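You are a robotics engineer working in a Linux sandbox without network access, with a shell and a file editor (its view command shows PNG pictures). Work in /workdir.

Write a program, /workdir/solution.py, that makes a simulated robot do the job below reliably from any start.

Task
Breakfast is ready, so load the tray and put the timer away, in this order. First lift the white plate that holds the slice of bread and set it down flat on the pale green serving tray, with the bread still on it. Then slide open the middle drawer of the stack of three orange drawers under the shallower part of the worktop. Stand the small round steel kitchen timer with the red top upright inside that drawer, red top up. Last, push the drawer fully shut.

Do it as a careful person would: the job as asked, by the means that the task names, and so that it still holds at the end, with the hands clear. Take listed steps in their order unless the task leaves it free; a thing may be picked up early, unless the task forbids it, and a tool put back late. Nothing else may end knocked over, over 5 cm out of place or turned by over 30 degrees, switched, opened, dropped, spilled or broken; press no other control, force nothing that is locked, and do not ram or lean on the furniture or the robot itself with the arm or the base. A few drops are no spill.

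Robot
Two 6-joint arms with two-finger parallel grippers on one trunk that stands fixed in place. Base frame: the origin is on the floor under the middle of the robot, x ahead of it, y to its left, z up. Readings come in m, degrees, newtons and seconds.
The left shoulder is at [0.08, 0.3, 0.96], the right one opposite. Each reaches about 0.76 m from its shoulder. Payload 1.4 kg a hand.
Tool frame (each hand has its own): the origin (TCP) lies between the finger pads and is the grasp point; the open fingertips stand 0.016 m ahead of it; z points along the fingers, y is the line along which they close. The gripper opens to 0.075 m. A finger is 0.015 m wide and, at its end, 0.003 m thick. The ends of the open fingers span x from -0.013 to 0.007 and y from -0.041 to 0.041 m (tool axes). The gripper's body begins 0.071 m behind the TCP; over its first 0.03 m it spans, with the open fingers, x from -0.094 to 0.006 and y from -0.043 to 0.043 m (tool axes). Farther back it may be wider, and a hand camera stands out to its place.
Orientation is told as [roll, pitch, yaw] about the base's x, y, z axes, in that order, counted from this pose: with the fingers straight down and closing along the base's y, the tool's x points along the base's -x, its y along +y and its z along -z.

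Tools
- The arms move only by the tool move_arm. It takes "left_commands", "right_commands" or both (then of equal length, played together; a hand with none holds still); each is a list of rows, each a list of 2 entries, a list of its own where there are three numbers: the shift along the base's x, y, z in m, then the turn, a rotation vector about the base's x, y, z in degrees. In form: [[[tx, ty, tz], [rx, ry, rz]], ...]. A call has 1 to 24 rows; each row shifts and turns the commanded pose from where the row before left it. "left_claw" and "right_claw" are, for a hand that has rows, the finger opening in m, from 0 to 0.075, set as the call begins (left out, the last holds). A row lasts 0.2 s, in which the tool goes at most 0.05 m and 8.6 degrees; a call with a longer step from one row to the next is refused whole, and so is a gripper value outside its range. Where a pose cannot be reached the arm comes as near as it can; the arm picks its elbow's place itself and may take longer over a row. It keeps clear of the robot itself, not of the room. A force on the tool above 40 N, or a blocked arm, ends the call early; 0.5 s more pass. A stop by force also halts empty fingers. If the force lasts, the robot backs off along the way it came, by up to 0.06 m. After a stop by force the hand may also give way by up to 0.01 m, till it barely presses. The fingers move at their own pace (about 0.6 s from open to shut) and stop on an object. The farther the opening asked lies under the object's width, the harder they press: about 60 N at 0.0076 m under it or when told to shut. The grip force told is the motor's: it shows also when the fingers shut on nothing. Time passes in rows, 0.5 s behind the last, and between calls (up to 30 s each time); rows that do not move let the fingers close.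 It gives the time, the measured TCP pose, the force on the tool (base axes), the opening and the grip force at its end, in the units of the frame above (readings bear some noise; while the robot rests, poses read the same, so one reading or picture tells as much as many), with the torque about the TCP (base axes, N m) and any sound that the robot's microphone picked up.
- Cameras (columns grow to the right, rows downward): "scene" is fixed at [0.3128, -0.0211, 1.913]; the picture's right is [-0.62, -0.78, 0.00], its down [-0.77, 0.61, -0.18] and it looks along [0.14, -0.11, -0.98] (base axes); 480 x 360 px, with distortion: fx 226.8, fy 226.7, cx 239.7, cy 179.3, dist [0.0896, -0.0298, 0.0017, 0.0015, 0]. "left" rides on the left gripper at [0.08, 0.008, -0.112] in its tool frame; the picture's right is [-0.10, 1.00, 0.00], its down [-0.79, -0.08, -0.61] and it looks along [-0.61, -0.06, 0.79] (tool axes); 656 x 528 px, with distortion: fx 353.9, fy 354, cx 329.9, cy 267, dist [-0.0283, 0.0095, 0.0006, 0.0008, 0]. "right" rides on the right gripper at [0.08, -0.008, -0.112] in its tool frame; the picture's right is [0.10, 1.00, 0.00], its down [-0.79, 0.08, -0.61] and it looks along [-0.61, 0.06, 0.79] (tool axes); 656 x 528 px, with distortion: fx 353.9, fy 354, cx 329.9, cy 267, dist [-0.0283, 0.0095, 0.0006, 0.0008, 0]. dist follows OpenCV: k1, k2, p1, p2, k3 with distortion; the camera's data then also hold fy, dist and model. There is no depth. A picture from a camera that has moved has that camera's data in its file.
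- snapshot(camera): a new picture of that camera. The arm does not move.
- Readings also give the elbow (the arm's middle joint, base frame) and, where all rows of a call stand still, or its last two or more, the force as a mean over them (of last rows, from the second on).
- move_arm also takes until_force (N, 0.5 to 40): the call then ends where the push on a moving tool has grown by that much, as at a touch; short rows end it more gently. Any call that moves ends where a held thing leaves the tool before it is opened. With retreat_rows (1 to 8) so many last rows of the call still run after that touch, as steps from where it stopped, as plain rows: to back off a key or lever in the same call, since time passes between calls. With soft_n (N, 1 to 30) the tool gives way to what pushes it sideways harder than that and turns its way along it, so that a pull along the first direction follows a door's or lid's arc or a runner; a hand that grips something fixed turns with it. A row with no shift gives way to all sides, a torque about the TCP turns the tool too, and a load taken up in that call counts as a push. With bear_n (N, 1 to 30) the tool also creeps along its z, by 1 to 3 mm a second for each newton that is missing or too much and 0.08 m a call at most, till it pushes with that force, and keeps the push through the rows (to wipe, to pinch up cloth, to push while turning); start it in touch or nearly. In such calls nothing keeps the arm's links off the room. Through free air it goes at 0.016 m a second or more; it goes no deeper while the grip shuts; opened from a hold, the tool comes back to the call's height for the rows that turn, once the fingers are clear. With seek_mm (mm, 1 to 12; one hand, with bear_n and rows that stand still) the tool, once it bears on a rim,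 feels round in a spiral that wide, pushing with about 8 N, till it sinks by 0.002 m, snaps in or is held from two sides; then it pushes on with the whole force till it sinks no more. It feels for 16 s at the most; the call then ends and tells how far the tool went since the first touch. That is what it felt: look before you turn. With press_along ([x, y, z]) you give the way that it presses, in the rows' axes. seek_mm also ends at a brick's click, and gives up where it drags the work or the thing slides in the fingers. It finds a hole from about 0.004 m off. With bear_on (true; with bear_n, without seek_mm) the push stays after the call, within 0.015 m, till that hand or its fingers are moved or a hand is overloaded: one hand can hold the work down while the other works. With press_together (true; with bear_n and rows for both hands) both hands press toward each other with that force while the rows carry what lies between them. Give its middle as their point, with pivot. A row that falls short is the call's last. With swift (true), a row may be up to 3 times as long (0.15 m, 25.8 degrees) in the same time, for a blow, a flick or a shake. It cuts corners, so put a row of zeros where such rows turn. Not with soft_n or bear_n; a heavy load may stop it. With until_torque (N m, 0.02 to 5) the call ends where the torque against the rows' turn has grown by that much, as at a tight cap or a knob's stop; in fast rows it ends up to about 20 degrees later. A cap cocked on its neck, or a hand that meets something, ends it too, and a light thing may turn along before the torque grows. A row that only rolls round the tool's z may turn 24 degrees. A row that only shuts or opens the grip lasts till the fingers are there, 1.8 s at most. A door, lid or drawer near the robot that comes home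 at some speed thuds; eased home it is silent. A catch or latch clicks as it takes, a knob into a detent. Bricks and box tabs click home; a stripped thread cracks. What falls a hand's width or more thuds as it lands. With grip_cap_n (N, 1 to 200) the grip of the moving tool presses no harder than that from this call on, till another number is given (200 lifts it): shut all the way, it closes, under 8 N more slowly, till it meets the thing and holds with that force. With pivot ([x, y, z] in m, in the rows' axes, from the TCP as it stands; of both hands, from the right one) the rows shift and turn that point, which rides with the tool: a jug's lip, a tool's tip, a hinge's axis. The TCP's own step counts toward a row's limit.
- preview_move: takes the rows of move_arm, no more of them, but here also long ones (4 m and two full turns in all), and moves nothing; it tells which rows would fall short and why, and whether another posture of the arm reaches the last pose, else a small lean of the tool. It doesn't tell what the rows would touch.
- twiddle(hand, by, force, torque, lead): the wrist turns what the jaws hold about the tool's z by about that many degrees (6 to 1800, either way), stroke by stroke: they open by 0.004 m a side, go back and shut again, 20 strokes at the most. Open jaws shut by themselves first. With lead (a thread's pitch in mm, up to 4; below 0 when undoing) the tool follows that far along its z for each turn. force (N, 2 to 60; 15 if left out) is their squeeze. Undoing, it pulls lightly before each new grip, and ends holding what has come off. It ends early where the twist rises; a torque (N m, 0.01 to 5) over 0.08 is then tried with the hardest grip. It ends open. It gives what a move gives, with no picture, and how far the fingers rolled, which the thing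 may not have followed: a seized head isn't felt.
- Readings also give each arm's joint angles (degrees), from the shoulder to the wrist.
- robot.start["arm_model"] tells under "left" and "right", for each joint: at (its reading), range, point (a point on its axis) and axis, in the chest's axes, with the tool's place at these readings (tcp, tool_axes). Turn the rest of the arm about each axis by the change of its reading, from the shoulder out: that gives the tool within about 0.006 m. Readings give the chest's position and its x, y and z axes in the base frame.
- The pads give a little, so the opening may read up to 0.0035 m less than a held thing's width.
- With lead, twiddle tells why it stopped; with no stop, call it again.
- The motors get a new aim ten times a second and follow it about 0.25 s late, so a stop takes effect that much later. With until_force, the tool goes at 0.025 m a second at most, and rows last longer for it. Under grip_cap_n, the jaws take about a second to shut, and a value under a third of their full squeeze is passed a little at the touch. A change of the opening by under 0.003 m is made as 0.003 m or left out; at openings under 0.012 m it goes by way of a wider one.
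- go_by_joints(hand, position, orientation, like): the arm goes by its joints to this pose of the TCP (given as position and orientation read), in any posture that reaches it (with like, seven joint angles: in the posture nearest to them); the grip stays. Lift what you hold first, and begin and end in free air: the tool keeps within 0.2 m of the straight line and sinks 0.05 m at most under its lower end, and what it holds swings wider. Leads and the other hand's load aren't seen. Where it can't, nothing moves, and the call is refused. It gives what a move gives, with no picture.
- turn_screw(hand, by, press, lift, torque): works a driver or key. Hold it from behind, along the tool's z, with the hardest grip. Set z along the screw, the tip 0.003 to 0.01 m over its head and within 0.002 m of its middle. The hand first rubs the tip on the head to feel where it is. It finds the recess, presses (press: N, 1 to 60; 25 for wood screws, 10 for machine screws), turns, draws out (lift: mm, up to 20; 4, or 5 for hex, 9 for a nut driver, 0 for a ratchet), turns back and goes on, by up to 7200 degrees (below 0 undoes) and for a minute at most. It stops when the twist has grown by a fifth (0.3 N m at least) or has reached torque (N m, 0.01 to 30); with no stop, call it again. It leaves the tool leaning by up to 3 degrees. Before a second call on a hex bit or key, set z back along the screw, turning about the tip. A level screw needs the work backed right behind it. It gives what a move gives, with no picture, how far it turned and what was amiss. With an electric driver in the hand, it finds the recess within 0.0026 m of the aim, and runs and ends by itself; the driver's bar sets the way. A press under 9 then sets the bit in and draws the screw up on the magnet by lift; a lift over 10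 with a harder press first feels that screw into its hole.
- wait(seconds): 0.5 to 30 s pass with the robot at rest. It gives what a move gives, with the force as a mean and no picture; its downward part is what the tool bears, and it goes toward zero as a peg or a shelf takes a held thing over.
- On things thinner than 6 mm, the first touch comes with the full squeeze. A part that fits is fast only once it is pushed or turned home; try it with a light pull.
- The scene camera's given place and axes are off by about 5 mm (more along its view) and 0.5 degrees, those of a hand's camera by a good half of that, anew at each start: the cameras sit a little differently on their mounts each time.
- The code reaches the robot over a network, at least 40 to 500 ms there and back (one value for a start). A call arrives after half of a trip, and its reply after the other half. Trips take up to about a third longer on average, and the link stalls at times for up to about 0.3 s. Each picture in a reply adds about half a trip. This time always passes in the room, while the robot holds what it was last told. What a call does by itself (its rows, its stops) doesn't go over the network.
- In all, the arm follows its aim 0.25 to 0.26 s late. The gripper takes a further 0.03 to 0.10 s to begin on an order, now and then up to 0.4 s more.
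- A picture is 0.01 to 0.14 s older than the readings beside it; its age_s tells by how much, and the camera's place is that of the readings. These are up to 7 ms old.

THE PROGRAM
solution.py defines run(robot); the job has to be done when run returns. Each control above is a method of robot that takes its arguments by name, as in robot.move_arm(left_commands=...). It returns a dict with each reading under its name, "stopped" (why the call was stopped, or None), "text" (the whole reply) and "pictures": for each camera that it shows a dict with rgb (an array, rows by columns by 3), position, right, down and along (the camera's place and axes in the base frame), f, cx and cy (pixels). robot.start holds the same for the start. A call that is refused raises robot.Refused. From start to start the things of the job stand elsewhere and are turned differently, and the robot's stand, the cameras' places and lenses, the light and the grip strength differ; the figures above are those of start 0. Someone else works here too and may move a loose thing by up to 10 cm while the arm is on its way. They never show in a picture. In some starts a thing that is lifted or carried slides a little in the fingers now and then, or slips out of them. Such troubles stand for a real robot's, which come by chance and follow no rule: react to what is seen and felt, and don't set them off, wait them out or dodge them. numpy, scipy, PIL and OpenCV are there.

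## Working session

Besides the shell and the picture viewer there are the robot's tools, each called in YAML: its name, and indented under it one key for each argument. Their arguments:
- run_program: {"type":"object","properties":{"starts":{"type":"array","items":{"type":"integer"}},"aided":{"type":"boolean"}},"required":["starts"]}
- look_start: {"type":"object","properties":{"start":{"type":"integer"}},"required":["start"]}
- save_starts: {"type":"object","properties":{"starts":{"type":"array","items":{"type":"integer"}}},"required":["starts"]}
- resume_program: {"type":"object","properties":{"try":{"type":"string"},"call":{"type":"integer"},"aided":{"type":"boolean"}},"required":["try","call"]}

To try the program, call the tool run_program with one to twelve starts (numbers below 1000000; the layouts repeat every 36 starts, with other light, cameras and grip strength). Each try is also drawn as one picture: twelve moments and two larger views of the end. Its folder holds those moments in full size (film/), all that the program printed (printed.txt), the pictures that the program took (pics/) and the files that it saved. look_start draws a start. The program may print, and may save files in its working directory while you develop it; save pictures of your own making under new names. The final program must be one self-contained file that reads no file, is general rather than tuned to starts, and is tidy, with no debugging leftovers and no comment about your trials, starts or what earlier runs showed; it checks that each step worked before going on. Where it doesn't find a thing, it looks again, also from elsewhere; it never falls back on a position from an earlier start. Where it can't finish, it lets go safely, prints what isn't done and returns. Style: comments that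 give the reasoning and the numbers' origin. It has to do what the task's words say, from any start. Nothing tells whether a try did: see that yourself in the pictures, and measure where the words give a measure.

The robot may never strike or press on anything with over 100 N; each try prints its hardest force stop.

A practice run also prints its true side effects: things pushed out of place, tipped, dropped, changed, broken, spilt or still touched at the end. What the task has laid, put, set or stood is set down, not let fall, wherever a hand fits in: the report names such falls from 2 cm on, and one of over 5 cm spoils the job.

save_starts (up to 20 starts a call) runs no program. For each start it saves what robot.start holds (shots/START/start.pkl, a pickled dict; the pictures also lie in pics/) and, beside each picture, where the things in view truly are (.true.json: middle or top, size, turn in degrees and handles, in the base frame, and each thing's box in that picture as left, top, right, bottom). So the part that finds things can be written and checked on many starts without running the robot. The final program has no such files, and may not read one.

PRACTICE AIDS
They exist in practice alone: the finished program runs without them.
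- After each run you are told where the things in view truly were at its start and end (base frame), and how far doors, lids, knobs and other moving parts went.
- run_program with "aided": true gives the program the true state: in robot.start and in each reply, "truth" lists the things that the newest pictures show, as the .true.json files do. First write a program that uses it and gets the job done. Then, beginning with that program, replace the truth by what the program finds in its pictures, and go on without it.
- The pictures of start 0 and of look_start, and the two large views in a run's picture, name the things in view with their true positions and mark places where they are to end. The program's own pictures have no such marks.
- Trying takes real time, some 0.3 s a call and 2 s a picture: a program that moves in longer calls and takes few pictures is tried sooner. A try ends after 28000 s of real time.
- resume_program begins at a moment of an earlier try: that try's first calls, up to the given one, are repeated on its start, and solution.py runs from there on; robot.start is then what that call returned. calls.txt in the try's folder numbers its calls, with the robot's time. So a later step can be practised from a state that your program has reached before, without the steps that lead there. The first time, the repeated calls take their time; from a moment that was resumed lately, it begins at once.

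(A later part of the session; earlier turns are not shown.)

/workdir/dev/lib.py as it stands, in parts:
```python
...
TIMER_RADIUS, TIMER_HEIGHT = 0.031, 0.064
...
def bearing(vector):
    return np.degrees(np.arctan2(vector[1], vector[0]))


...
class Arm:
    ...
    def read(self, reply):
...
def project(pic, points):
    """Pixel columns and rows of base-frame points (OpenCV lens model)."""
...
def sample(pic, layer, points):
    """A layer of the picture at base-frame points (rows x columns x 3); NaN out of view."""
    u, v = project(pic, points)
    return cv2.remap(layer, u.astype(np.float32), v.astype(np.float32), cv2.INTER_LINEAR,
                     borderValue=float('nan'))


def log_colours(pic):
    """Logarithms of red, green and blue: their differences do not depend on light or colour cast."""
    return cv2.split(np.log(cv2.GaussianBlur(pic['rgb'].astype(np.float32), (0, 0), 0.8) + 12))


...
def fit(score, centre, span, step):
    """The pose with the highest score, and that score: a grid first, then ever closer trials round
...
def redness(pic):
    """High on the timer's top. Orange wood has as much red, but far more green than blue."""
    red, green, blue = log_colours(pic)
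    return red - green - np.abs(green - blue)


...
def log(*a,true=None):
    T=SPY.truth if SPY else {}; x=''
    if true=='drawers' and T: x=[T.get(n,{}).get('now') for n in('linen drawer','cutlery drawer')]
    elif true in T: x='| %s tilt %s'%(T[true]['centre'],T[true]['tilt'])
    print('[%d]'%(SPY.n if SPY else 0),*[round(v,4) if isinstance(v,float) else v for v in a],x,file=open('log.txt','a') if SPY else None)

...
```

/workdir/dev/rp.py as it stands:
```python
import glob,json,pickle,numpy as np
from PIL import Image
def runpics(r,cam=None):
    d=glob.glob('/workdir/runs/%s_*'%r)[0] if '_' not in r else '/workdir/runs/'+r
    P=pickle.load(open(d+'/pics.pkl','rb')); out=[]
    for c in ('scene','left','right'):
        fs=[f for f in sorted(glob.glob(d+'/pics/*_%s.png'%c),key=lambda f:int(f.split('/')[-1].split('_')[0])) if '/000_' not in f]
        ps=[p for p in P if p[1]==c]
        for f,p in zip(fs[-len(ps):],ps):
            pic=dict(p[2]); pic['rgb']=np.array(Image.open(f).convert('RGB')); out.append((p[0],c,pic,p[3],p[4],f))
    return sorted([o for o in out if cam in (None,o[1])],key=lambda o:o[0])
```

View /workdir/pics/t.png

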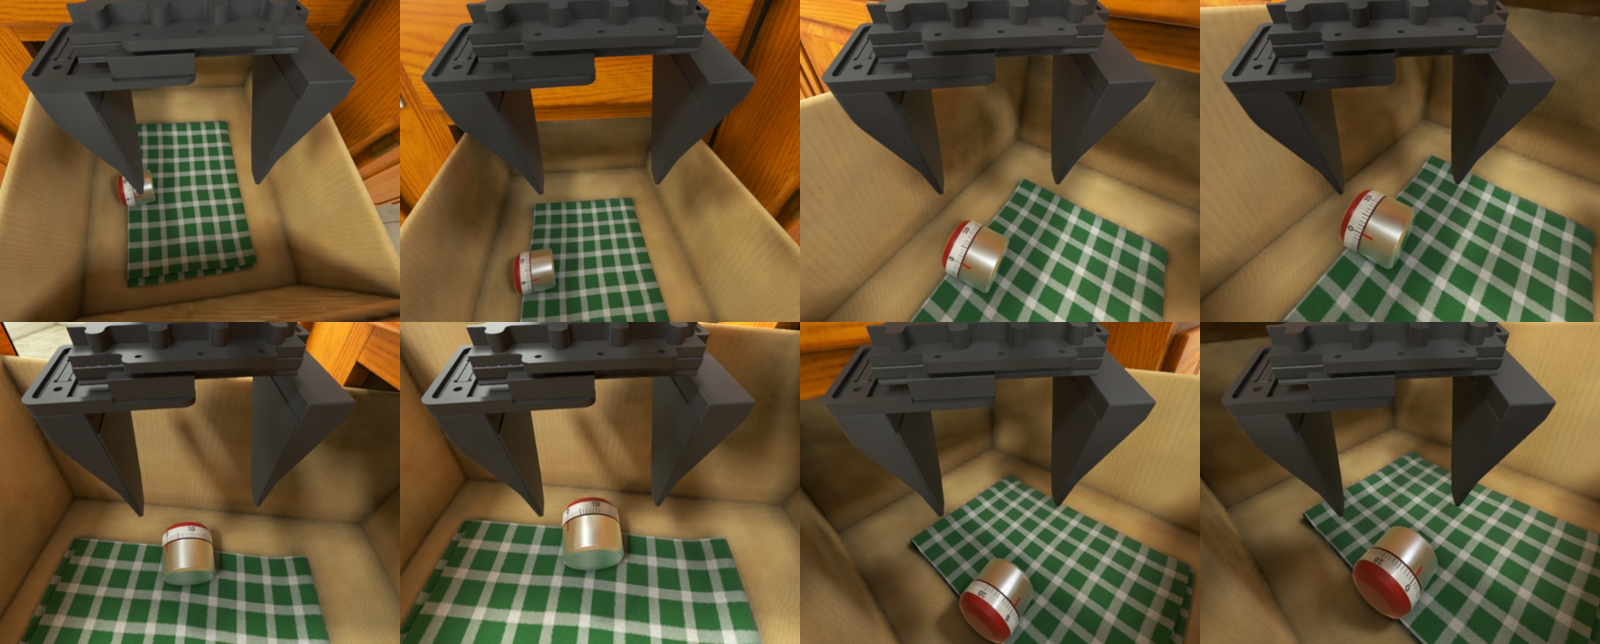

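run_program:
  starts: [4023,4025,4026,4027,4028,4029,4032,4033,4034,4035]
  aided: true

```text
start 4023: the program ran to its end; ended at 159 s after 93 calls; force stops 0; side effects: timer tipped; timer was dropped, not set down; timer doesn't lie flat; picture: runs/047_start4023/film.png
truly, at the start (base frame, m): side plate middle [0.65, -0.26, 0.924], turned -90.0 degrees; serving tray top [0.672, -0.579, 0.917], turned -2.0 degrees; linen drawer middle [0.813, 0.142, 0.535], slid to 0.0 (shut 0.0, open 0.4); kitchen timer middle [0.495, -0.16, 0.931], turned -90.0 degrees; dial middle [0.495, -0.16, 0.962], turned to 0.0 degrees (shut 0.0, open 355.0); slice of bread middle [0.649, -0.26, 0.927]; utensil drawer middle [0.657, -0.383, 0.767], slid to 0.0 (shut 0.0, open 0.4); serving tray middle [0.672, -0.579, 0.923], turned -3.0 degrees
truly, at the end (base frame, m): side plate middle [0.65, -0.26, 0.924], turned -90.0 degrees; serving tray top [0.672, -0.579, 0.917], turned -2.0 degrees; linen drawer middle [0.45, 0.142, 0.535], slid to 0.3626 (shut 0.0, open 0.4); kitchen timer middle [0.737, 0.025, 0.48], turned -90.0 degrees; inside of the linen drawer top [0.497, 0.142, 0.449], turned -90.0 degrees
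truly, parts that move: linen drawer slides from 0 (shut) to 400 (open) mm: 0 at the start, 0 to 362.6 on the way, 362.6 at the end; dial turns from 0 (shut) to 355 (open) degrees: 0 at the start, 0 to 0 on the way, 0 at the end; utensil drawer slides from 0 (shut) to 400 (open) mm: 0 at the start, 0 to 0 on the way, 0 at the end; disposal switch turns from -7 (shut) to 7 (open) degrees: -7 at the start, -7 to -7 on the way, -7 at the end; cutlery drawer slides from 0 (shut) to 400 (open) mm: 0 at the start, 0 to 0 on the way, -0 at the end; pan drawer slides from 0 (shut) to 400 (open) mm: 0 at the start, 0 to 0 on the way, 0 at the end

start 4025: the program ran to its end; ended at 204 s after 112 calls; force stops 0; side effects: timer tipped; timer was dropped, not set down; timer doesn't lie flat; kitchen timer was let fall 46 cm into its place; picture: runs/047_start4025/film.png
truly, at the start (base frame, m): side plate middle [0.65, -0.26, 0.924], turned -90.0 degrees; serving tray top [0.671, -0.58, 0.917], turned 4.0 degrees; linen drawer middle [0.813, 0.142, 0.535], slid to 0.0 (shut 0.0, open 0.4); kitchen timer middle [0.495, -0.16, 0.931], turned -90.0 degrees; dial middle [0.495, -0.16, 0.962], turned to 0.0 degrees (shut 0.0, open 355.0); slice of bread middle [0.649, -0.26, 0.927]; utensil drawer middle [0.657, -0.383, 0.767], slid to 0.0 (shut 0.0, open 0.4); serving tray middle [0.671, -0.58, 0.923], turned 3.0 degrees
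truly, at the end (base frame, m): side plate middle [0.65, -0.26, 0.924], turned -90.0 degrees; serving tray top [0.671, -0.58, 0.917], turned 4.0 degrees; linen drawer middle [0.453, 0.142, 0.535], slid to 0.3594 (shut 0.0, open 0.4); kitchen timer middle [0.432, 0.168, 0.482], turned -139.0 degrees; inside of the linen drawer top [0.501, 0.142, 0.449], turned -90.0 degrees
truly, parts that move: linen drawer slides from 0 (shut) to 400 (open) mm: 0 at the start, 0 to 362.1 on the way, 359.4 at the end; dial turns from 0 (shut) to 355 (open) degrees: 0 at the start, 0 to 0 on the way, 0 at the end; utensil drawer slides from 0 (shut) to 400 (open) mm: 0 at the start, 0 to 0 on the way, 0 at the end; disposal switch turns from -7 (shut) to 7 (open) degrees: -7 at the start, -7 to -7 on the way, -7 at the end; cutlery drawer slides from 0 (shut) to 400 (open) mm: 0 at the start, 0 to 0 on the way, -0 at the end; pan drawer slides from 0 (shut) to 400 (open) mm: 0 at the start, 0 to 0 on the way, 0 at the end

start 4026: the program ran to its end; ended at 182 s after 111 calls; force stops 0; side effects: timer was dropped, not set down; kitchen timer was let fall 46 cm into its place; picture: runs/047_start4026/film.png
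truly, at the start (base frame, m): side plate middle [0.65, -0.21, 0.924], turned -90.0 degrees; serving tray top [0.643, -0.531, 0.917], turned -11.0 degrees; linen drawer middle [0.813, 0.192, 0.535], slid to 0.0 (shut 0.0, open 0.4); kitchen timer middle [0.495, -0.11, 0.931], turned -90.0 degrees; dial middle [0.495, -0.11, 0.962], turned to 0.0 degrees (shut 0.0, open 355.0); disposal switch middle [0.63, 0.483, 0.77], turned to -7.0 degrees (shut -7.0, open 7.0); slice of bread middle [0.649, -0.21, 0.927]; utensil drawer middle [0.657, -0.333, 0.767], slid to 0.0 (shut 0.0, open 0.4); serving tray middle [0.643, -0.531, 0.923], turned -12.0 degrees; cutlery drawer middle [0.816, 0.192, 0.767], slid to 0.0 (shut 0.0, open 0.4)
truly, at the end (base frame, m): side plate middle [0.65, -0.21, 0.924], turned -90.0 degrees; serving tray top [0.643, -0.531, 0.917], turned -11.0 degrees; linen drawer middle [0.465, 0.192, 0.535], slid to 0.3472 (shut 0.0, open 0.4); kitchen timer middle [0.541, 0.164, 0.47], turned -75.0 degrees; inside of the linen drawer top [0.513, 0.192, 0.449], turned -90.0 degrees
truly, parts that move: linen drawer slides from 0 (shut) to 400 (open) mm: 0 at the start, 0 to 347.2 on the way, 347.2 at the end; dial turns from 0 (shut) to 355 (open) degrees: 0 at the start, 0 to 1 on the way, 1 at the end; disposal switch turns from -7 (shut) to 7 (open) degrees: -7 at the start, -7 to -7 on the way, -7 at the end; utensil drawer slides from 0 (shut) to 400 (open) mm: 0 at the start, 0 to 0 on the way, 0 at the end; cutlery drawer slides from 0 (shut) to 400 (open) mm: 0 at the start, 0 to 0 on the way, -0 at the end; pan drawer slides from 0 (shut) to 400 (open) mm: 0 at the start, 0 to 0 on the way, 0 at the end

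start 4027: the program ran to its end; ended at 183 s after 112 calls; force stops 0; side effects: timer was dropped, not set down; kitchen timer was let fall 48 cm into its place; picture: runs/047_start4027/film.png
truly, at the start (base frame, m): side plate middle [0.75, -0.16, 0.924], turned -90.0 degrees; serving tray top [0.747, -0.472, 0.917], turned -7.0 degrees; linen drawer middle [0.913, 0.242, 0.535], slid to 0.0 (shut 0.0, open 0.4); kitchen timer middle [0.595, -0.06, 0.931], turned -90.0 degrees; dial middle [0.595, -0.06, 0.962], turned to 0.0 degrees (shut 0.0, open 355.0); utensil drawer middle [0.757, -0.283, 0.767], slid to 0.0 (shut 0.0, open 0.4); slice of bread middle [0.749, -0.16, 0.927]; serving tray middle [0.747, -0.472, 0.923], turned -8.0 degrees; disposal switch middle [0.73, 0.533, 0.77], turned to -7.0 degrees (shut -7.0, open 7.0)
truly, at the end (base frame, m): side plate middle [0.75, -0.16, 0.924], turned -90.0 degrees; serving tray top [0.747, -0.472, 0.917], turned -7.0 degrees; linen drawer middle [0.536, 0.242, 0.535], slid to 0.3768 (shut 0.0, open 0.4); kitchen timer middle [0.471, 0.231, 0.47], turned -95.0 degrees; inside of the linen drawer top [0.583, 0.242, 0.449], turned -90.0 degrees
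truly, parts that move: linen drawer slides from 0 (shut) to 400 (open) mm: 0 at the start, 0 to 377.7 on the way, 376.8 at the end; dial turns from 0 (shut) to 355 (open) degrees: 0 at the start, 0 to 0 on the way, 0 at the end; utensil drawer slides from 0 (shut) to 400 (open) mm: 0 at the start, 0 to 0 on the way, 0 at the end; disposal switch turns from -7 (shut) to 7 (open) degrees: -7 at the start, -7 to -7 on the way, -7 at the end; cutlery drawer slides from 0 (shut) to 400 (open) mm: 0 at the start, 0 to 12.7 on the way, -0 at the end; pan drawer slides from 0 (shut) to 400 (open) mm: 0 at the start, 0 to 0 on the way, 0 at the end

start 4028: the program ran to its end; ended at 189 s after 112 calls; force stops 0; side effects: timer tipped; timer was dropped, not set down; kitchen timer was let fall 45 cm into its place; picture: runs/047_start4028/film.png
truly, at the start (base frame, m): side plate middle [0.65, -0.26, 0.924], turned -90.0 degrees; serving tray top [0.608, -0.566, 0.917], turned 178.0 degrees; linen drawer middle [0.813, 0.142, 0.535], slid to 0.0 (shut 0.0, open 0.4); kitchen timer middle [0.495, -0.16, 0.931], turned -90.0 degrees; dial middle [0.495, -0.16, 0.962], turned to 0.0 degrees (shut 0.0, open 355.0); slice of bread middle [0.649, -0.26, 0.927]; utensil drawer middle [0.657, -0.383, 0.767], slid to 0.0 (shut 0.0, open 0.4); serving tray middle [0.608, -0.566, 0.923], turned 177.0 degrees
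truly, at the end (base frame, m): side plate middle [0.65, -0.26, 0.924], turned -90.0 degrees; serving tray top [0.608, -0.566, 0.917], turned 178.0 degrees; linen drawer middle [0.459, 0.142, 0.535], slid to 0.3534 (shut 0.0, open 0.4); kitchen timer middle [0.516, 0.121, 0.497], turned -26.0 degrees
truly, parts that move: linen drawer slides from 0 (shut) to 400 (open) mm: 0 at the start, 0 to 362.1 on the way, 353.4 at the end; dial turns from 0 (shut) to 355 (open) degrees: 0 at the start, 0 to 0.2 on the way, 0 at the end; utensil drawer slides from 0 (shut) to 400 (open) mm: 0 at the start, 0 to 0 on the way, 0 at the end; disposal switch turns from -7 (shut) to 7 (open) degrees: -7 at the start, -7 to -7 on the way, -7 at the end; cutlery drawer slides from 0 (shut) to 400 (open) mm: 0 at the start, 0 to 0 on the way, -0 at the end; pan drawer slides from 0 (shut) to 400 (open) mm: 0 at the start, 0 to 0 on the way, 0 at the end

start 4029: the program ran to its end; ended at 176 s after 111 calls; force stops 0; side effects: timer was dropped, not set down; kitchen timer was let fall 47 cm into its place; picture: runs/047_start4029/film.png
truly, at the start (base frame, m): side plate middle [0.65, -0.26, 0.924], turned -90.0 degrees; serving tray top [0.674, -0.569, 0.917], turned -1.0 degrees; linen drawer middle [0.813, 0.142, 0.535], slid to 0.0 (shut 0.0, open 0.4); kitchen timer middle [0.495, -0.16, 0.931], turned -90.0 degrees; dial middle [0.495, -0.16, 0.962], turned to 0.0 degrees (shut 0.0, open 355.0); slice of bread middle [0.649, -0.26, 0.927]; disposal switch middle [0.63, 0.433, 0.77], turned to -7.0 degrees (shut -7.0, open 7.0); utensil drawer middle [0.657, -0.383, 0.767], slid to 0.0 (shut 0.0, open 0.4); serving tray middle [0.674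, -0.569, 0.923], turned -2.0 degrees
truly, at the end (base frame, m): side plate middle [0.65, -0.26, 0.924], turned -90.0 degrees; serving tray top [0.674, -0.569, 0.917], turned -1.0 degrees; linen drawer middle [0.465, 0.142, 0.535], slid to 0.3472 (shut 0.0, open 0.4); kitchen timer middle [0.523, 0.096, 0.47], turned -99.0 degrees; inside of the linen drawer top [0.513, 0.142, 0.449], turned -90.0 degrees
truly, parts that move: linen drawer slides from 0 (shut) to 400 (open) mm: 0 at the start, 0 to 347.2 on the way, 347.2 at the end; dial turns from 0 (shut) to 355 (open) degrees: 0 at the start, 0 to 1.2 on the way, 1 at the end; disposal switch turns from -7 (shut) to 7 (open) degrees: -7 at the start, -7 to -7 on the way, -7 at the end; utensil drawer slides from 0 (shut) to 400 (open) mm: 0 at the start, 0 to 0 on the way, 0 at the end; cutlery drawer slides from 0 (shut) to 400 (open) mm: 0 at the start, 0 to 0 on the way, -0 at the end; pan drawer slides from 0 (shut) to 400 (open) mm: 0 at the start, 0 to 0 on the way, 0 at the end

start 4032: the program ran to its end; ended at 214 s after 119 calls; force stops 0; side effects: timer was dropped, not set down; kitchen timer was let fall 49 cm into its place; picture: runs/047_start4032/film.png
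truly, at the start (base frame, m): side plate middle [0.7, -0.21, 0.924], turned -90.0 degrees; serving tray top [0.69, -0.5, 0.917], turned 6.0 degrees; linen drawer middle [0.863, 0.192, 0.535], slid to 0.0 (shut 0.0, open 0.4); kitchen timer middle [0.545, -0.11, 0.931], turned -90.0 degrees; dial middle [0.545, -0.11, 0.962], turned to 0.0 degrees (shut 0.0, open 355.0); slice of bread middle [0.699, -0.21, 0.927]; utensil drawer middle [0.707, -0.333, 0.767], slid to 0.0 (shut 0.0, open 0.4); serving tray middle [0.69, -0.5, 0.923], turned 5.0 degrees; disposal switch middle [0.68, 0.483, 0.77], turned to -7.0 degrees (shut -7.0, open 7.0)
truly, at the end (base frame, m): side plate middle [0.7, -0.21, 0.924], turned -90.0 degrees; serving tray top [0.69, -0.5, 0.917], turned 6.0 degrees; linen drawer middle [0.496, 0.192, 0.535], slid to 0.3664 (shut 0.0, open 0.4); kitchen timer middle [0.448, 0.225, 0.47], turned -173.0 degrees; inside of the linen drawer top [0.544, 0.192, 0.449], turned -90.0 degrees
truly, parts that move: linen drawer slides from 0 (shut) to 400 (open) mm: 0 at the start, 0 to 367.3 on the way, 366.4 at the end; dial turns from 0 (shut) to 355 (open) degrees: 0 at the start, 0 to 0.1 on the way, 0 at the end; utensil drawer slides from 0 (shut) to 400 (open) mm: 0 at the start, 0 to 0 on the way, 0 at the end; disposal switch turns from -7 (shut) to 7 (open) degrees: -7 at the start, -7 to -7 on the way, -7 at the end; cutlery drawer slides from 0 (shut) to 400 (open) mm: 0 at the start, 0 to 0 on the way, -0 at the end; pan drawer slides from 0 (shut) to 400 (open) mm: 0 at the start, 0 to 0 on the way, 0 at the end

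start 4033: the program ran to its end; ended at 203 s after 136 calls; force stops 0; side effects: timer tipped; timer was dropped, not set down; timer doesn't lie flat; kitchen timer was let fall 46 cm into its place; picture: runs/047_start4033/film.png
truly, at the start (base frame, m): side plate middle [0.65, 0.14, 0.924], turned -90.0 degrees; serving tray top [0.689, -0.156, 0.917], turned -178.0 degrees; linen drawer middle [0.813, 0.542, 0.535], slid to 0.0 (shut 0.0, open 0.4); kitchen timer middle [0.495, 0.24, 0.931], turned -90.0 degrees; dial middle [0.495, 0.24, 0.962], turned to 0.0 degrees (shut 0.0, open 355.0); serving tray middle [0.689, -0.156, 0.923], turned -179.0 degrees; tea drawer middle [0.657, -0.49, 0.767], slid to 0.0 (shut 0.0, open 0.4); slice of bread middle [0.649, 0.14, 0.927]; saucer middle [0.57, -0.65, 0.924], turned -90.0 degrees; tea bag middle [0.57, -0.65, 0.924], turned -90.0 degrees; tea bag middle [0.57, -0.65, 0.932], turned -65.0 degrees; utensil drawer middle [0.657, 0.017, 0.767], slid to 0.0 (shut 0.0, open 0.4)
truly, at the end (base frame, m): side plate middle [0.65, 0.14, 0.924], turned -90.0 degrees; serving tray top [0.689, -0.156, 0.917], turned -178.0 degrees; linen drawer middle [0.446, 0.542, 0.535], slid to 0.3669 (shut 0.0, open 0.4); kitchen timer middle [0.478, 0.598, 0.483], turned 23.0 degrees; inside of the linen drawer top [0.493, 0.542, 0.449], turned -90.0 degrees
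truly, parts that move: linen drawer slides from 0 (shut) to 400 (open) mm: 0 at the start, 0 to 367 on the way, 366.9 at the end; dial turns from 0 (shut) to 355 (open) degrees: 0 at the start, 0 to 0.1 on the way, 0.1 at the end; tea drawer slides from 0 (shut) to 400 (open) mm: 0 at the start, 0 to 0 on the way, 0 at the end; utensil drawer slides from 0 (shut) to 400 (open) mm: 0 at the start, 0 to 0 on the way, 0 at the end; cutlery drawer slides from 0 (shut) to 400 (open) mm: 0 at the start, 0 to 0 on the way, -0 at the end; disposal switch turns from -7 (shut) to 7 (open) degrees: -7 at the start, -7 to -7 on the way, -7 at the end; pan drawer slides from 0 (shut) to 400 (open) mm: 0 at the start, 0 to 0 on the way, 0 at the end

start 4034: the program ran to its end; ended at 171 s after 101 calls; force stops 0; side effects: timer tipped; timer was dropped, not set down; timer doesn't lie flat; kitchen timer was let fall 48 cm into its place; picture: runs/047_start4034/film.png
truly, at the start (base frame, m): side plate middle [0.75, -0.06, 0.924], turned -90.0 degrees; serving tray top [0.775, -0.344, 0.917], turned -1.0 degrees; linen drawer middle [0.913, 0.342, 0.535], slid to 0.0 (shut 0.0, open 0.4); kitchen timer middle [0.595, 0.04, 0.931], turned -90.0 degrees; dial middle [0.595, 0.04, 0.962], turned to 0.0 degrees (shut 0.0, open 355.0); serving tray middle [0.775, -0.344, 0.923], turned -2.0 degrees; utensil drawer middle [0.757, -0.183, 0.767], slid to 0.0 (shut 0.0, open 0.4); slice of bread middle [0.749, -0.06, 0.927]
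truly, at the end (base frame, m): side plate middle [0.75, -0.06, 0.924], turned -90.0 degrees; serving tray top [0.775, -0.344, 0.917], turned -1.0 degrees; linen drawer middle [0.534, 0.342, 0.535], slid to 0.3787 (shut 0.0, open 0.4); kitchen timer middle [0.464, 0.203, 0.48], turned 35.0 degrees; inside of the linen drawer top [0.581, 0.342, 0.449], turned -90.0 degrees
truly, parts that move: linen drawer slides from 0 (shut) to 400 (open) mm: 0 at the start, 0 to 382 on the way, 378.7 at the end; dial turns from 0 (shut) to 355 (open) degrees: 0 at the start, 0 to 1 on the way, 1 at the end; utensil drawer slides from 0 (shut) to 400 (open) mm: 0 at the start, 0 to 0 on the way, 0 at the end; disposal switch turns from -7 (shut) to 7 (open) degrees: -7 at the start, -7 to -7 on the way, -7 at the end; cutlery drawer slides from 0 (shut) to 400 (open) mm: 0 at the start, 0 to 0 on the way, -0 at the end; pan drawer slides from 0 (shut) to 400 (open) mm: 0 at the start, 0 to 0 on the way, 0 at the end

start 4035: the program ran to its end; ended at 192 s after 98 calls; force stops 0; side effects: timer tipped; timer was dropped, not set down; timer doesn't lie flat; kitchen timer was let fall 47 cm into its place; picture: runs/047_start4035/film.png
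truly, at the start (base frame, m): side plate middle [0.417, -0.502, 0.924], turned -135.0 degrees; serving tray top [0.24, -0.735, 0.917], turned -43.0 degrees; linen drawer middle [0.816, -0.333, 0.535], slid to 0.0 (shut 0.0, open 0.4); kitchen timer middle [0.378, -0.322, 0.931], turned -135.0 degrees; dial middle [0.378, -0.322, 0.962], turned to 0.0 degrees (shut 0.0, open 355.0); slice of bread middle [0.416, -0.502, 0.927]; cutlery drawer middle [0.819, -0.335, 0.767], slid to 0.0 (shut 0.0, open 0.4)
truly, at the end (base frame, m): side plate middle [0.417, -0.502, 0.924], turned -135.0 degrees; serving tray top [0.24, -0.735, 0.917], turned -43.0 degrees; linen drawer middle [0.555, -0.071, 0.535], slid to 0.3704 (shut 0.0, open 0.4); kitchen timer middle [0.525, -0.122, 0.482], turned -12.0 degrees; inside of the linen drawer top [0.588, -0.104, 0.449], turned -135.0 degrees; serving tray middle [0.24, -0.735, 0.923], turned -44.0 degrees; utensil drawer middle [0.335, -0.595, 0.767], slid to 0.0 (shut 0.0, open 0.4); slice of bread middle [0.416, -0.502, 0.927]; kettle switch middle [0.4, -0.877, 0.952], turned to 0.0 degrees (shut 0.0, open 14.0)
truly, parts that move: linen drawer slides from 0 (shut) to 400 (open) mm: 0 at the start, 0 to 371.9 on the way, 370.4 at the end; dial turns from 0 (shut) to 355 (open) degrees: 0 at the start, 0 to 0.1 on the way, 0.1 at the end; cutlery drawer slides from 0 (shut) to 400 (open) mm: 0 at the start, 0 to 0 on the way, -0 at the end; kettle switch turns from 0 (shut) to 14 (open) degrees: 0 at the start, 0 to 0 on the way, 0 at the end; disposal switch turns from -7 (shut) to 7 (open) degrees: -7 at the start, -7 to -7 on the way, -7 at the end; utensil drawer slides from 0 (shut) to 400 (open) mm: 0 at the start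, 0 to 0 on the way, 0 at the end
```

```bash
cd /workdir/dev; cat > fd.py <<'E'
from rp import *
from lib import *
import lib,glob,re
lib.log=lambda *a,**k:None
def fallen(pats=('045','046','047')):
    out=[]
    for pat in pats:
      for d in sorted(glob.glob('/workdir/runs/%s_*'%pat)):
        P=runpics(d.split('/')[-1]); L=open(d+'/log.txt').read()
        n0=int(re.findall(r'\[(\d+)\] TXT heard: thud',L)[-1]); t=P[-1][4]['kitchen timer']
        out.append((d.split('/')[-1],t,[p for p in P if p[0]>n0],[p for p in P if p[0]<=n0]))
    return out
E
cat > t9.py <<'E'
from fd import *
from PIL import ImageDraw
F=fallen(('047',)); S=150
W=Image.new('RGB',(S*9,S*len(F)))
for i,(r,t,P,_) in enumerate(F):
    print(r,t['centre'],t['tilt'],len(P))
    for j,(n,c,pic,rd,T,f) in enumerate(P[:9]):
        cc=np.array(t['centre']); u,v=project(pic,cc); k=int(pic['f']*0.085/np.linalg.norm(cc-pic['position']))
        a=Image.fromarray(pic['rgb']).crop((int(u)-k,int(v)-k,int(u)+k,int(v)+k)).rotate(180).resize((S,S),Image.LANCZOS); W.paste(a,(S*j,S*i))
W.save('/workdir/pics/t.png')
E
python3 t9.py
```

```text
047_start4023 [0.737, 0.025, 0.48] 90 3
047_start4025 [0.432, 0.168, 0.482] 89 9
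047_start4026 [0.541, 0.164, 0.47] 0 9
047_start4027 [0.471, 0.231, 0.47] 1 9
047_start4028 [0.516, 0.121, 0.497] 178 9
047_start4029 [0.523, 0.096, 0.47] 0 9
047_start4032 [0.448, 0.225, 0.47] 0 9
047_start4033 [0.478, 0.598, 0.483] 89 9
047_start4034 [0.464, 0.203, 0.48] 90 5
047_start4035 [0.525, -0.122, 0.482] 90 3
```

View /workdir/pics/t.png

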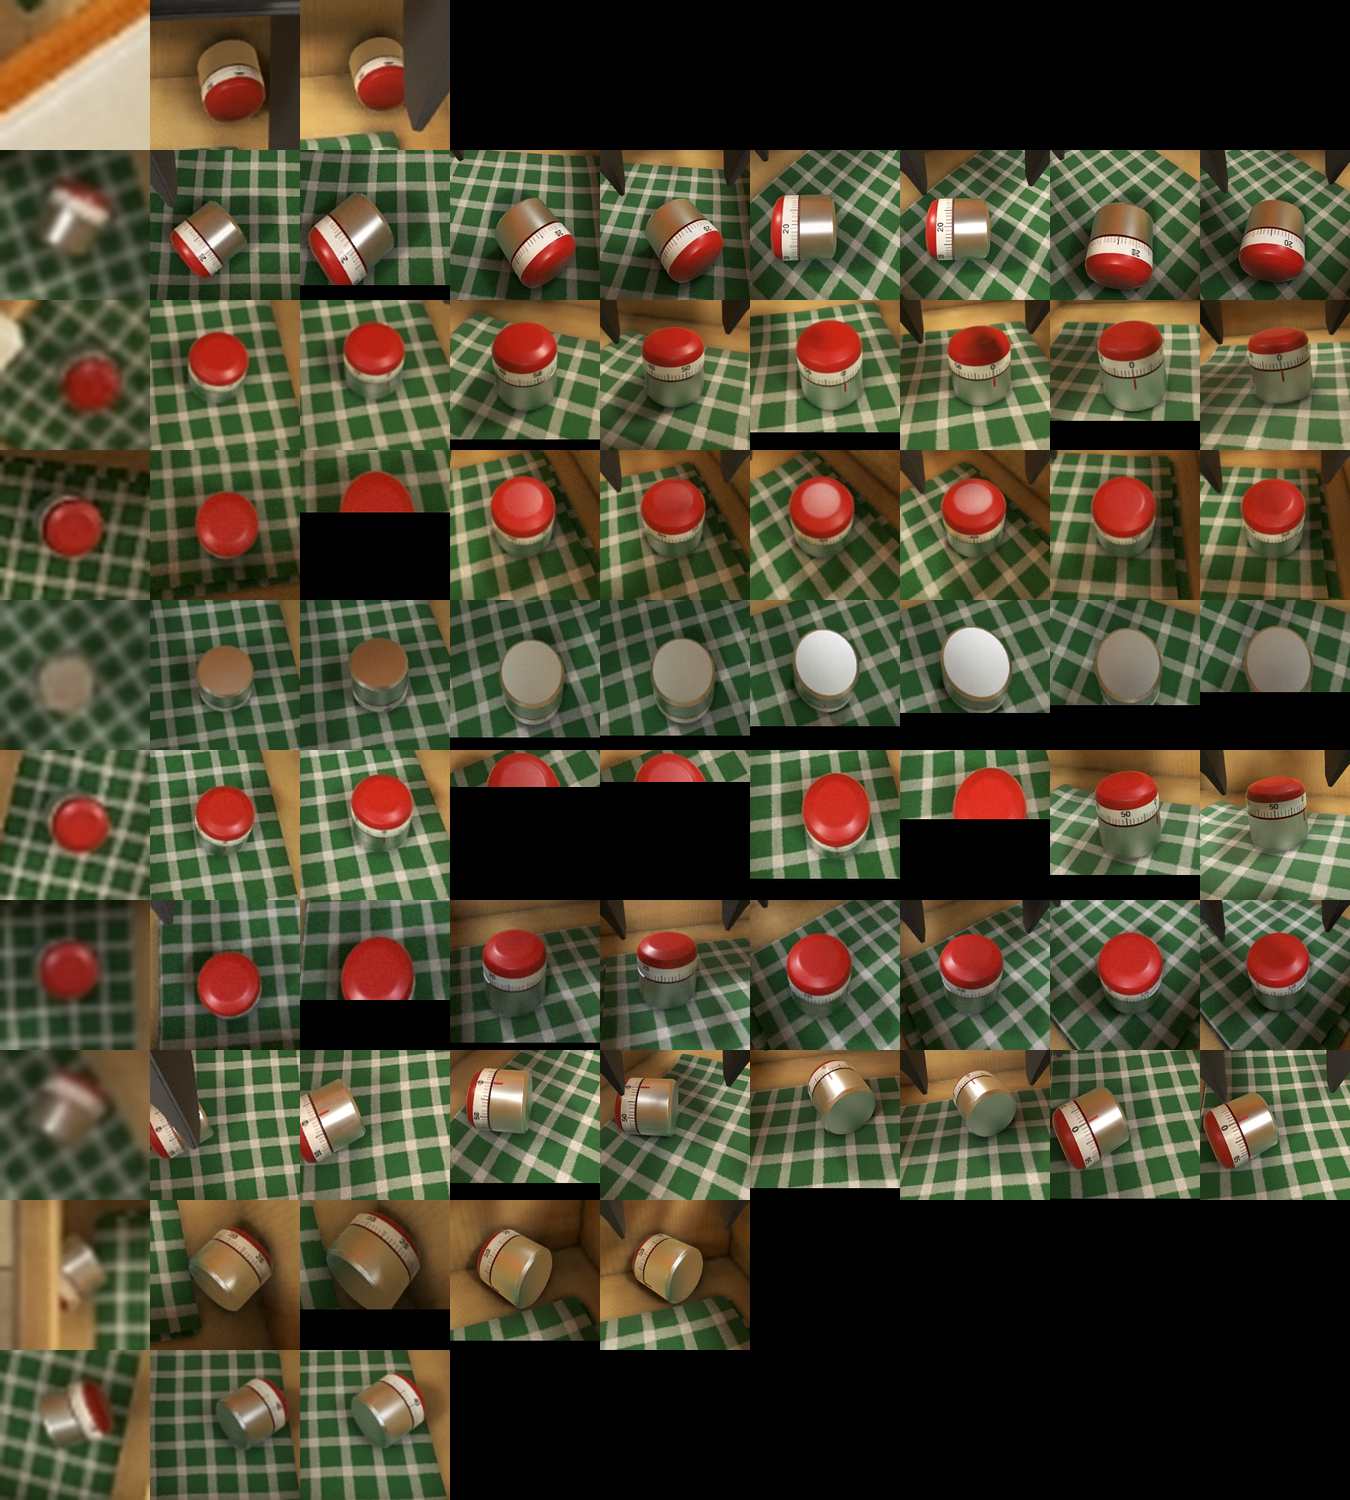

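```bash
cd /workdir/dev; cat > fit2.py <<'E'
from lib import *
import functools
NOISE=0.012; RED=1.0; KEEP=25
def edge_field(pic):
    """The direction of the picture's edges as a vector at twice their angle, so that light-to-dark and dark-to-light agree."""
    logs = cv2.merge(log_colours(pic))
    dx, dy = (cv2.Sobel(logs, -1, *order, scale=1 / 8) for order in ((1, 0), (0, 1)))
    xx, yy, xy = (cv2.GaussianBlur(p.sum(2), (0, 0), 0.8) for p in (dx * dx, dy * dy, dx * dy))
    return np.dstack([yy - xx, -2 * xy]) / (xx + yy + NOISE ** 2)[..., None]

def arc(h, r, first, last, n):
    a = np.radians(np.linspace(first, last, n))
    return np.column_stack([r * np.cos(a), r * np.sin(a), np.full(n, h - TIMER_HEIGHT / 2)])
# polylines in a frame: x radial toward the camera, z axis
def side(s): return np.linspace([0.005, s*0.0305, -0.03], [0.005, s*0.030, 0.02], 5)
LINES = [(arc(0.001, 0.031, -80, 80, 9), 0), (arc(0.001, 0.031, 80, 280, 11), -1), (arc(0.035, 0.031, -75, 75, 9), 2),
         (arc(0.052, 0.0303, -80, 80, 9), 3), (arc(0.058, 0.029, 80, 280, 11), 1), (side(1), 0), (side(-1), 0)]
PTS = np.vstack([l for l, _ in LINES]); KIND = np.concatenate([[k] * (len(l) - 1) + [9] for l, k in LINES])[:-1]
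PROFILE = np.array([[0.0303, 0.052], [0.0295, 0.0565], [0.026, 0.061], [0.02, 0.064], [0.0, 0.064]])
CAP = []; NRM = []
for (r0, h0), (r1, h1) in zip(PROFILE, PROFILE[1:]):
    n = 14; p = arc((h0 + h1) / 2, (r0 + r1) / 2, 0, 360, n + 1)[:-1]
    CAP.append(p); NRM.append(np.column_stack([p[:, :2] * (h1 - h0), np.full(n, (r0 - r1) * (r0 + r1) / 2)]) * 2 * np.pi / n)
CAP = np.vstack(CAP); NRM = np.vstack(NRM) / (np.pi * TIMER_RADIUS ** 2)

def frames(pic, poses, z, lean):
    eye = np.array(pic['position'])
    ray = np.column_stack([poses[:, :2], np.full(len(poses), z)]) - eye
    dist = np.linalg.norm(ray, axis=1, keepdims=True); ray = ray / dist; dist = dist + poses[:, 2:3]
    a = np.radians(poses[:, 3]); l = np.radians(lean + poses[:, 4])
    axis = np.column_stack([np.sin(l) * np.cos(a), np.sin(l) * np.sin(a), np.cos(l)])
    w = np.cross(ray, axis); w /= np.linalg.norm(w, axis=1, keepdims=True) + 1e-9
    return eye + dist * ray, np.stack([np.cross(w, axis), w, axis], 1), ray, dist

def find_any(pic, centre, span, leans=(0, 90, 180), depth=0.0, detail=False, step=0.008):
    field = edge_field(pic); red = np.clip((redness(pic) - 0.25) / 0.15, -1, 1)
    scale = pic['f'] / np.linalg.norm(centre - pic['position'])
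    blurred = functools.cache(lambda reach: cv2.GaussianBlur(field, (0, 0), 0.3 * reach * scale))
    out = []
    for lean in leans:
        def parts(poses, reach):
            middle, axes, ray, dist = frames(pic, poses, centre[2], lean)
            view = -np.einsum('nij,nj->ni', axes, ray)
            u, v = project(pic, middle[:, None] + PTS @ axes)
            du, dv = np.diff(u), np.diff(v)
            f = cv2.remap(blurred(reach), np.float32(u[:, 1:] - du / 2), np.float32(v[:, 1:] - dv / 2), cv2.INTER_LINEAR)
            ln = np.hypot(du, dv)
            match = (f[..., 0] * (du * du - dv * dv) + f[..., 1] * 2 * du * dv) / (ln + 1e-6) - 0.15 * ln
            up, sd = view[:, 2:], view[:, :1]
            wgt = np.select([KIND == 0, KIND == -1, KIND == 1, KIND == 2, KIND == 3], [1 + 0 * up, np.clip(-up * 4 - 0.5, 0, 1), np.clip(up * 4 - 0.5, 0, 1), np.clip(sd * 3 - 0.5, 0, 1), np.where(up > 0, 1, np.clip(sd * 3 - 0.8, 0, 1))], 0) * (ln < 60)
            wgt = wgt * np.where((KIND == 0) & (up > 0), np.clip(sd * 3 - 0.5, 0, 1), 1)
            e = (match * wgt).sum(1) * dist[:, 0] / (2 * np.pi * TIMER_RADIUS * pic['f'])
            area = np.maximum(view @ NRM.T, 0)
            r = (np.nan_to_num(sample(pic, red, middle[:, None] + CAP @ axes)) * area).sum(1) / np.sqrt(area.sum(1) + 0.02)
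            return e, r
        def score(poses, reach):
            e, r = parts(poses, reach); return e + RED * r
        lying = lean == 90
        pose, q = fit(score, (*centre[:2], 0, 0, 0), (*np.broadcast_to(span, 2), depth, 180 * lying, 0), (step, step, 0.02, 15 * lying, 0))
        middle, axes, _, _ = frames(pic, pose[None], centre[2], lean)
        out.append((q, lean, middle[0], axes[0], [float(x[0]) for x in parts(pose[None], step * 0.35)]))
    return sorted(out, key=lambda o: -o[0])
E
cat > t10.py <<'E'
from fd import *
import fit2,time,sys
from fit2 import *
from PIL import ImageDraw
from multiprocessing import Pool
cv2.setNumThreads(1)
F=fallen(('046','047')); S=150
def one(a):
    i,j=a; r,t,P,_=F[i]; n,c,pic,rd,T,f=P[j]; cc=np.array(t['centre']); t0=time.time()
    if j<3: d=T['inside of the linen drawerT']['top']; res=find_any(pic,np.array([d[0]+0.03,d[1],0.483]),0.22)
    else: res=find_any(pic,np.array([cc[0]+0.01,cc[1]-0.01,0.483]),0.05)
    return res,time.time()-t0
if __name__=='__main__':
  jobs=[(i,j) for i in range(len(F)) for j in range(1,min(9,len(F[i][2])))]
  R=dict(zip(jobs,Pool(2).map(one,jobs,1)))
  W=Image.new('RGB',(S*8,S*len(F)))
  for i,(r,t,P,_) in enumerate(F):
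    s=''
    for j,(n,c,pic,rd,T,f) in enumerate(P[:9]):
        if not j: continue
        res,dt=R[i,j]; q,lean,m,ax,pr=res[0]
        cc=np.array(t['centre']); u,v=project(pic,cc); k=int(pic['f']*0.085/np.linalg.norm(cc-pic['position']))
        ok=abs(lean-t['tilt'])<20 and np.linalg.norm(m-cc)<0.07
        s+=' %s%.2f/%.2f%s'%('' if ok else 'X%d:'%lean,q,res[1][0],'@%d'%bearing(ax[2]) if lean==90 else '')
        a=Image.fromarray(pic['rgb']); D=ImageDraw.Draw(a)
        for l,kind in LINES:
            uu,vv=project(pic,m+l@ax)
            for x,y in zip(uu,vv): D.ellipse((x-1,y-1,x+1,y+1),fill=(0,255,255) if l[0,2]<0.01 else (255,255,0))
        a=a.crop((int(u)-k,int(v)-k,int(u)+k,int(v)+k)).rotate(180).resize((S,S),Image.LANCZOS); W.paste(a,(S*(j-1),S*i))
    print(r[-4:],t['tilt'],s,'t %.1f'%R[i,1][1])
  W.save('/workdir/pics/t.png')
E
time python3 t10.py
```

```text
4022 86  0.79/0.60@95 1.46/0.70@96 1.36/0.65@97 1.35/0.52@96 1.19/0.79@101 1.03/0.69@96 1.67/0.77@99 1.60/0.67@99 t 3.8
4023 90  2.39/1.43@179 2.10/1.11@176 t 3.2
4025 89  1.49/0.55@126 1.80/0.66@127 1.82/0.62@127 1.75/0.55@131 1.55/0.58@126 1.45/0.44@125 1.98/0.66@129 1.85/0.82@130 t 3.7
4026 0  2.07/1.50 2.24/1.80 2.43/1.70 2.17/1.52 2.50/1.65 2.11/1.53 2.28/1.36 1.70/0.55 t 3.3
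4027 1  1.81/1.16 X90:1.39/0.94@-179 2.34/1.43 2.29/1.49 2.10/1.27 2.17/1.41 2.36/1.40 2.28/1.42 t 3.6
4028 178  0.88/0.50 1.21/0.92 1.25/0.51 1.20/0.57 1.27/0.67 1.39/0.58 1.30/0.50 1.09/0.57 t 3.6
4029 0  1.98/1.55 2.25/1.78 X90:1.06/0.65@76 X90:0.86/0.46@78 2.21/1.45 X90:1.20/1.20@-178 2.06/1.20 1.69/0.55 t 3.0
4032 0  1.80/1.22 1.60/1.35 2.19/1.58 1.93/1.14 2.21/1.45 2.27/1.43 2.32/1.48 2.26/1.47 t 3.2
4033 89  0.88/0.64@117 1.41/0.67@115 1.52/0.76@115 1.03/0.55@121 1.26/0.43@114 1.03/0.31@116 1.52/0.62@112 1.50/0.58@113 t 3.2
4034 90  1.51/0.85@-57 1.81/0.86@-54 1.59/0.53@-59 1.47/0.35@-59 t 3.2
4035 90  1.13/0.48@-106 1.28/0.64@-106 t 3.2
real	0m53.876s
user	1m33.933s
sys	0m7.744s
```

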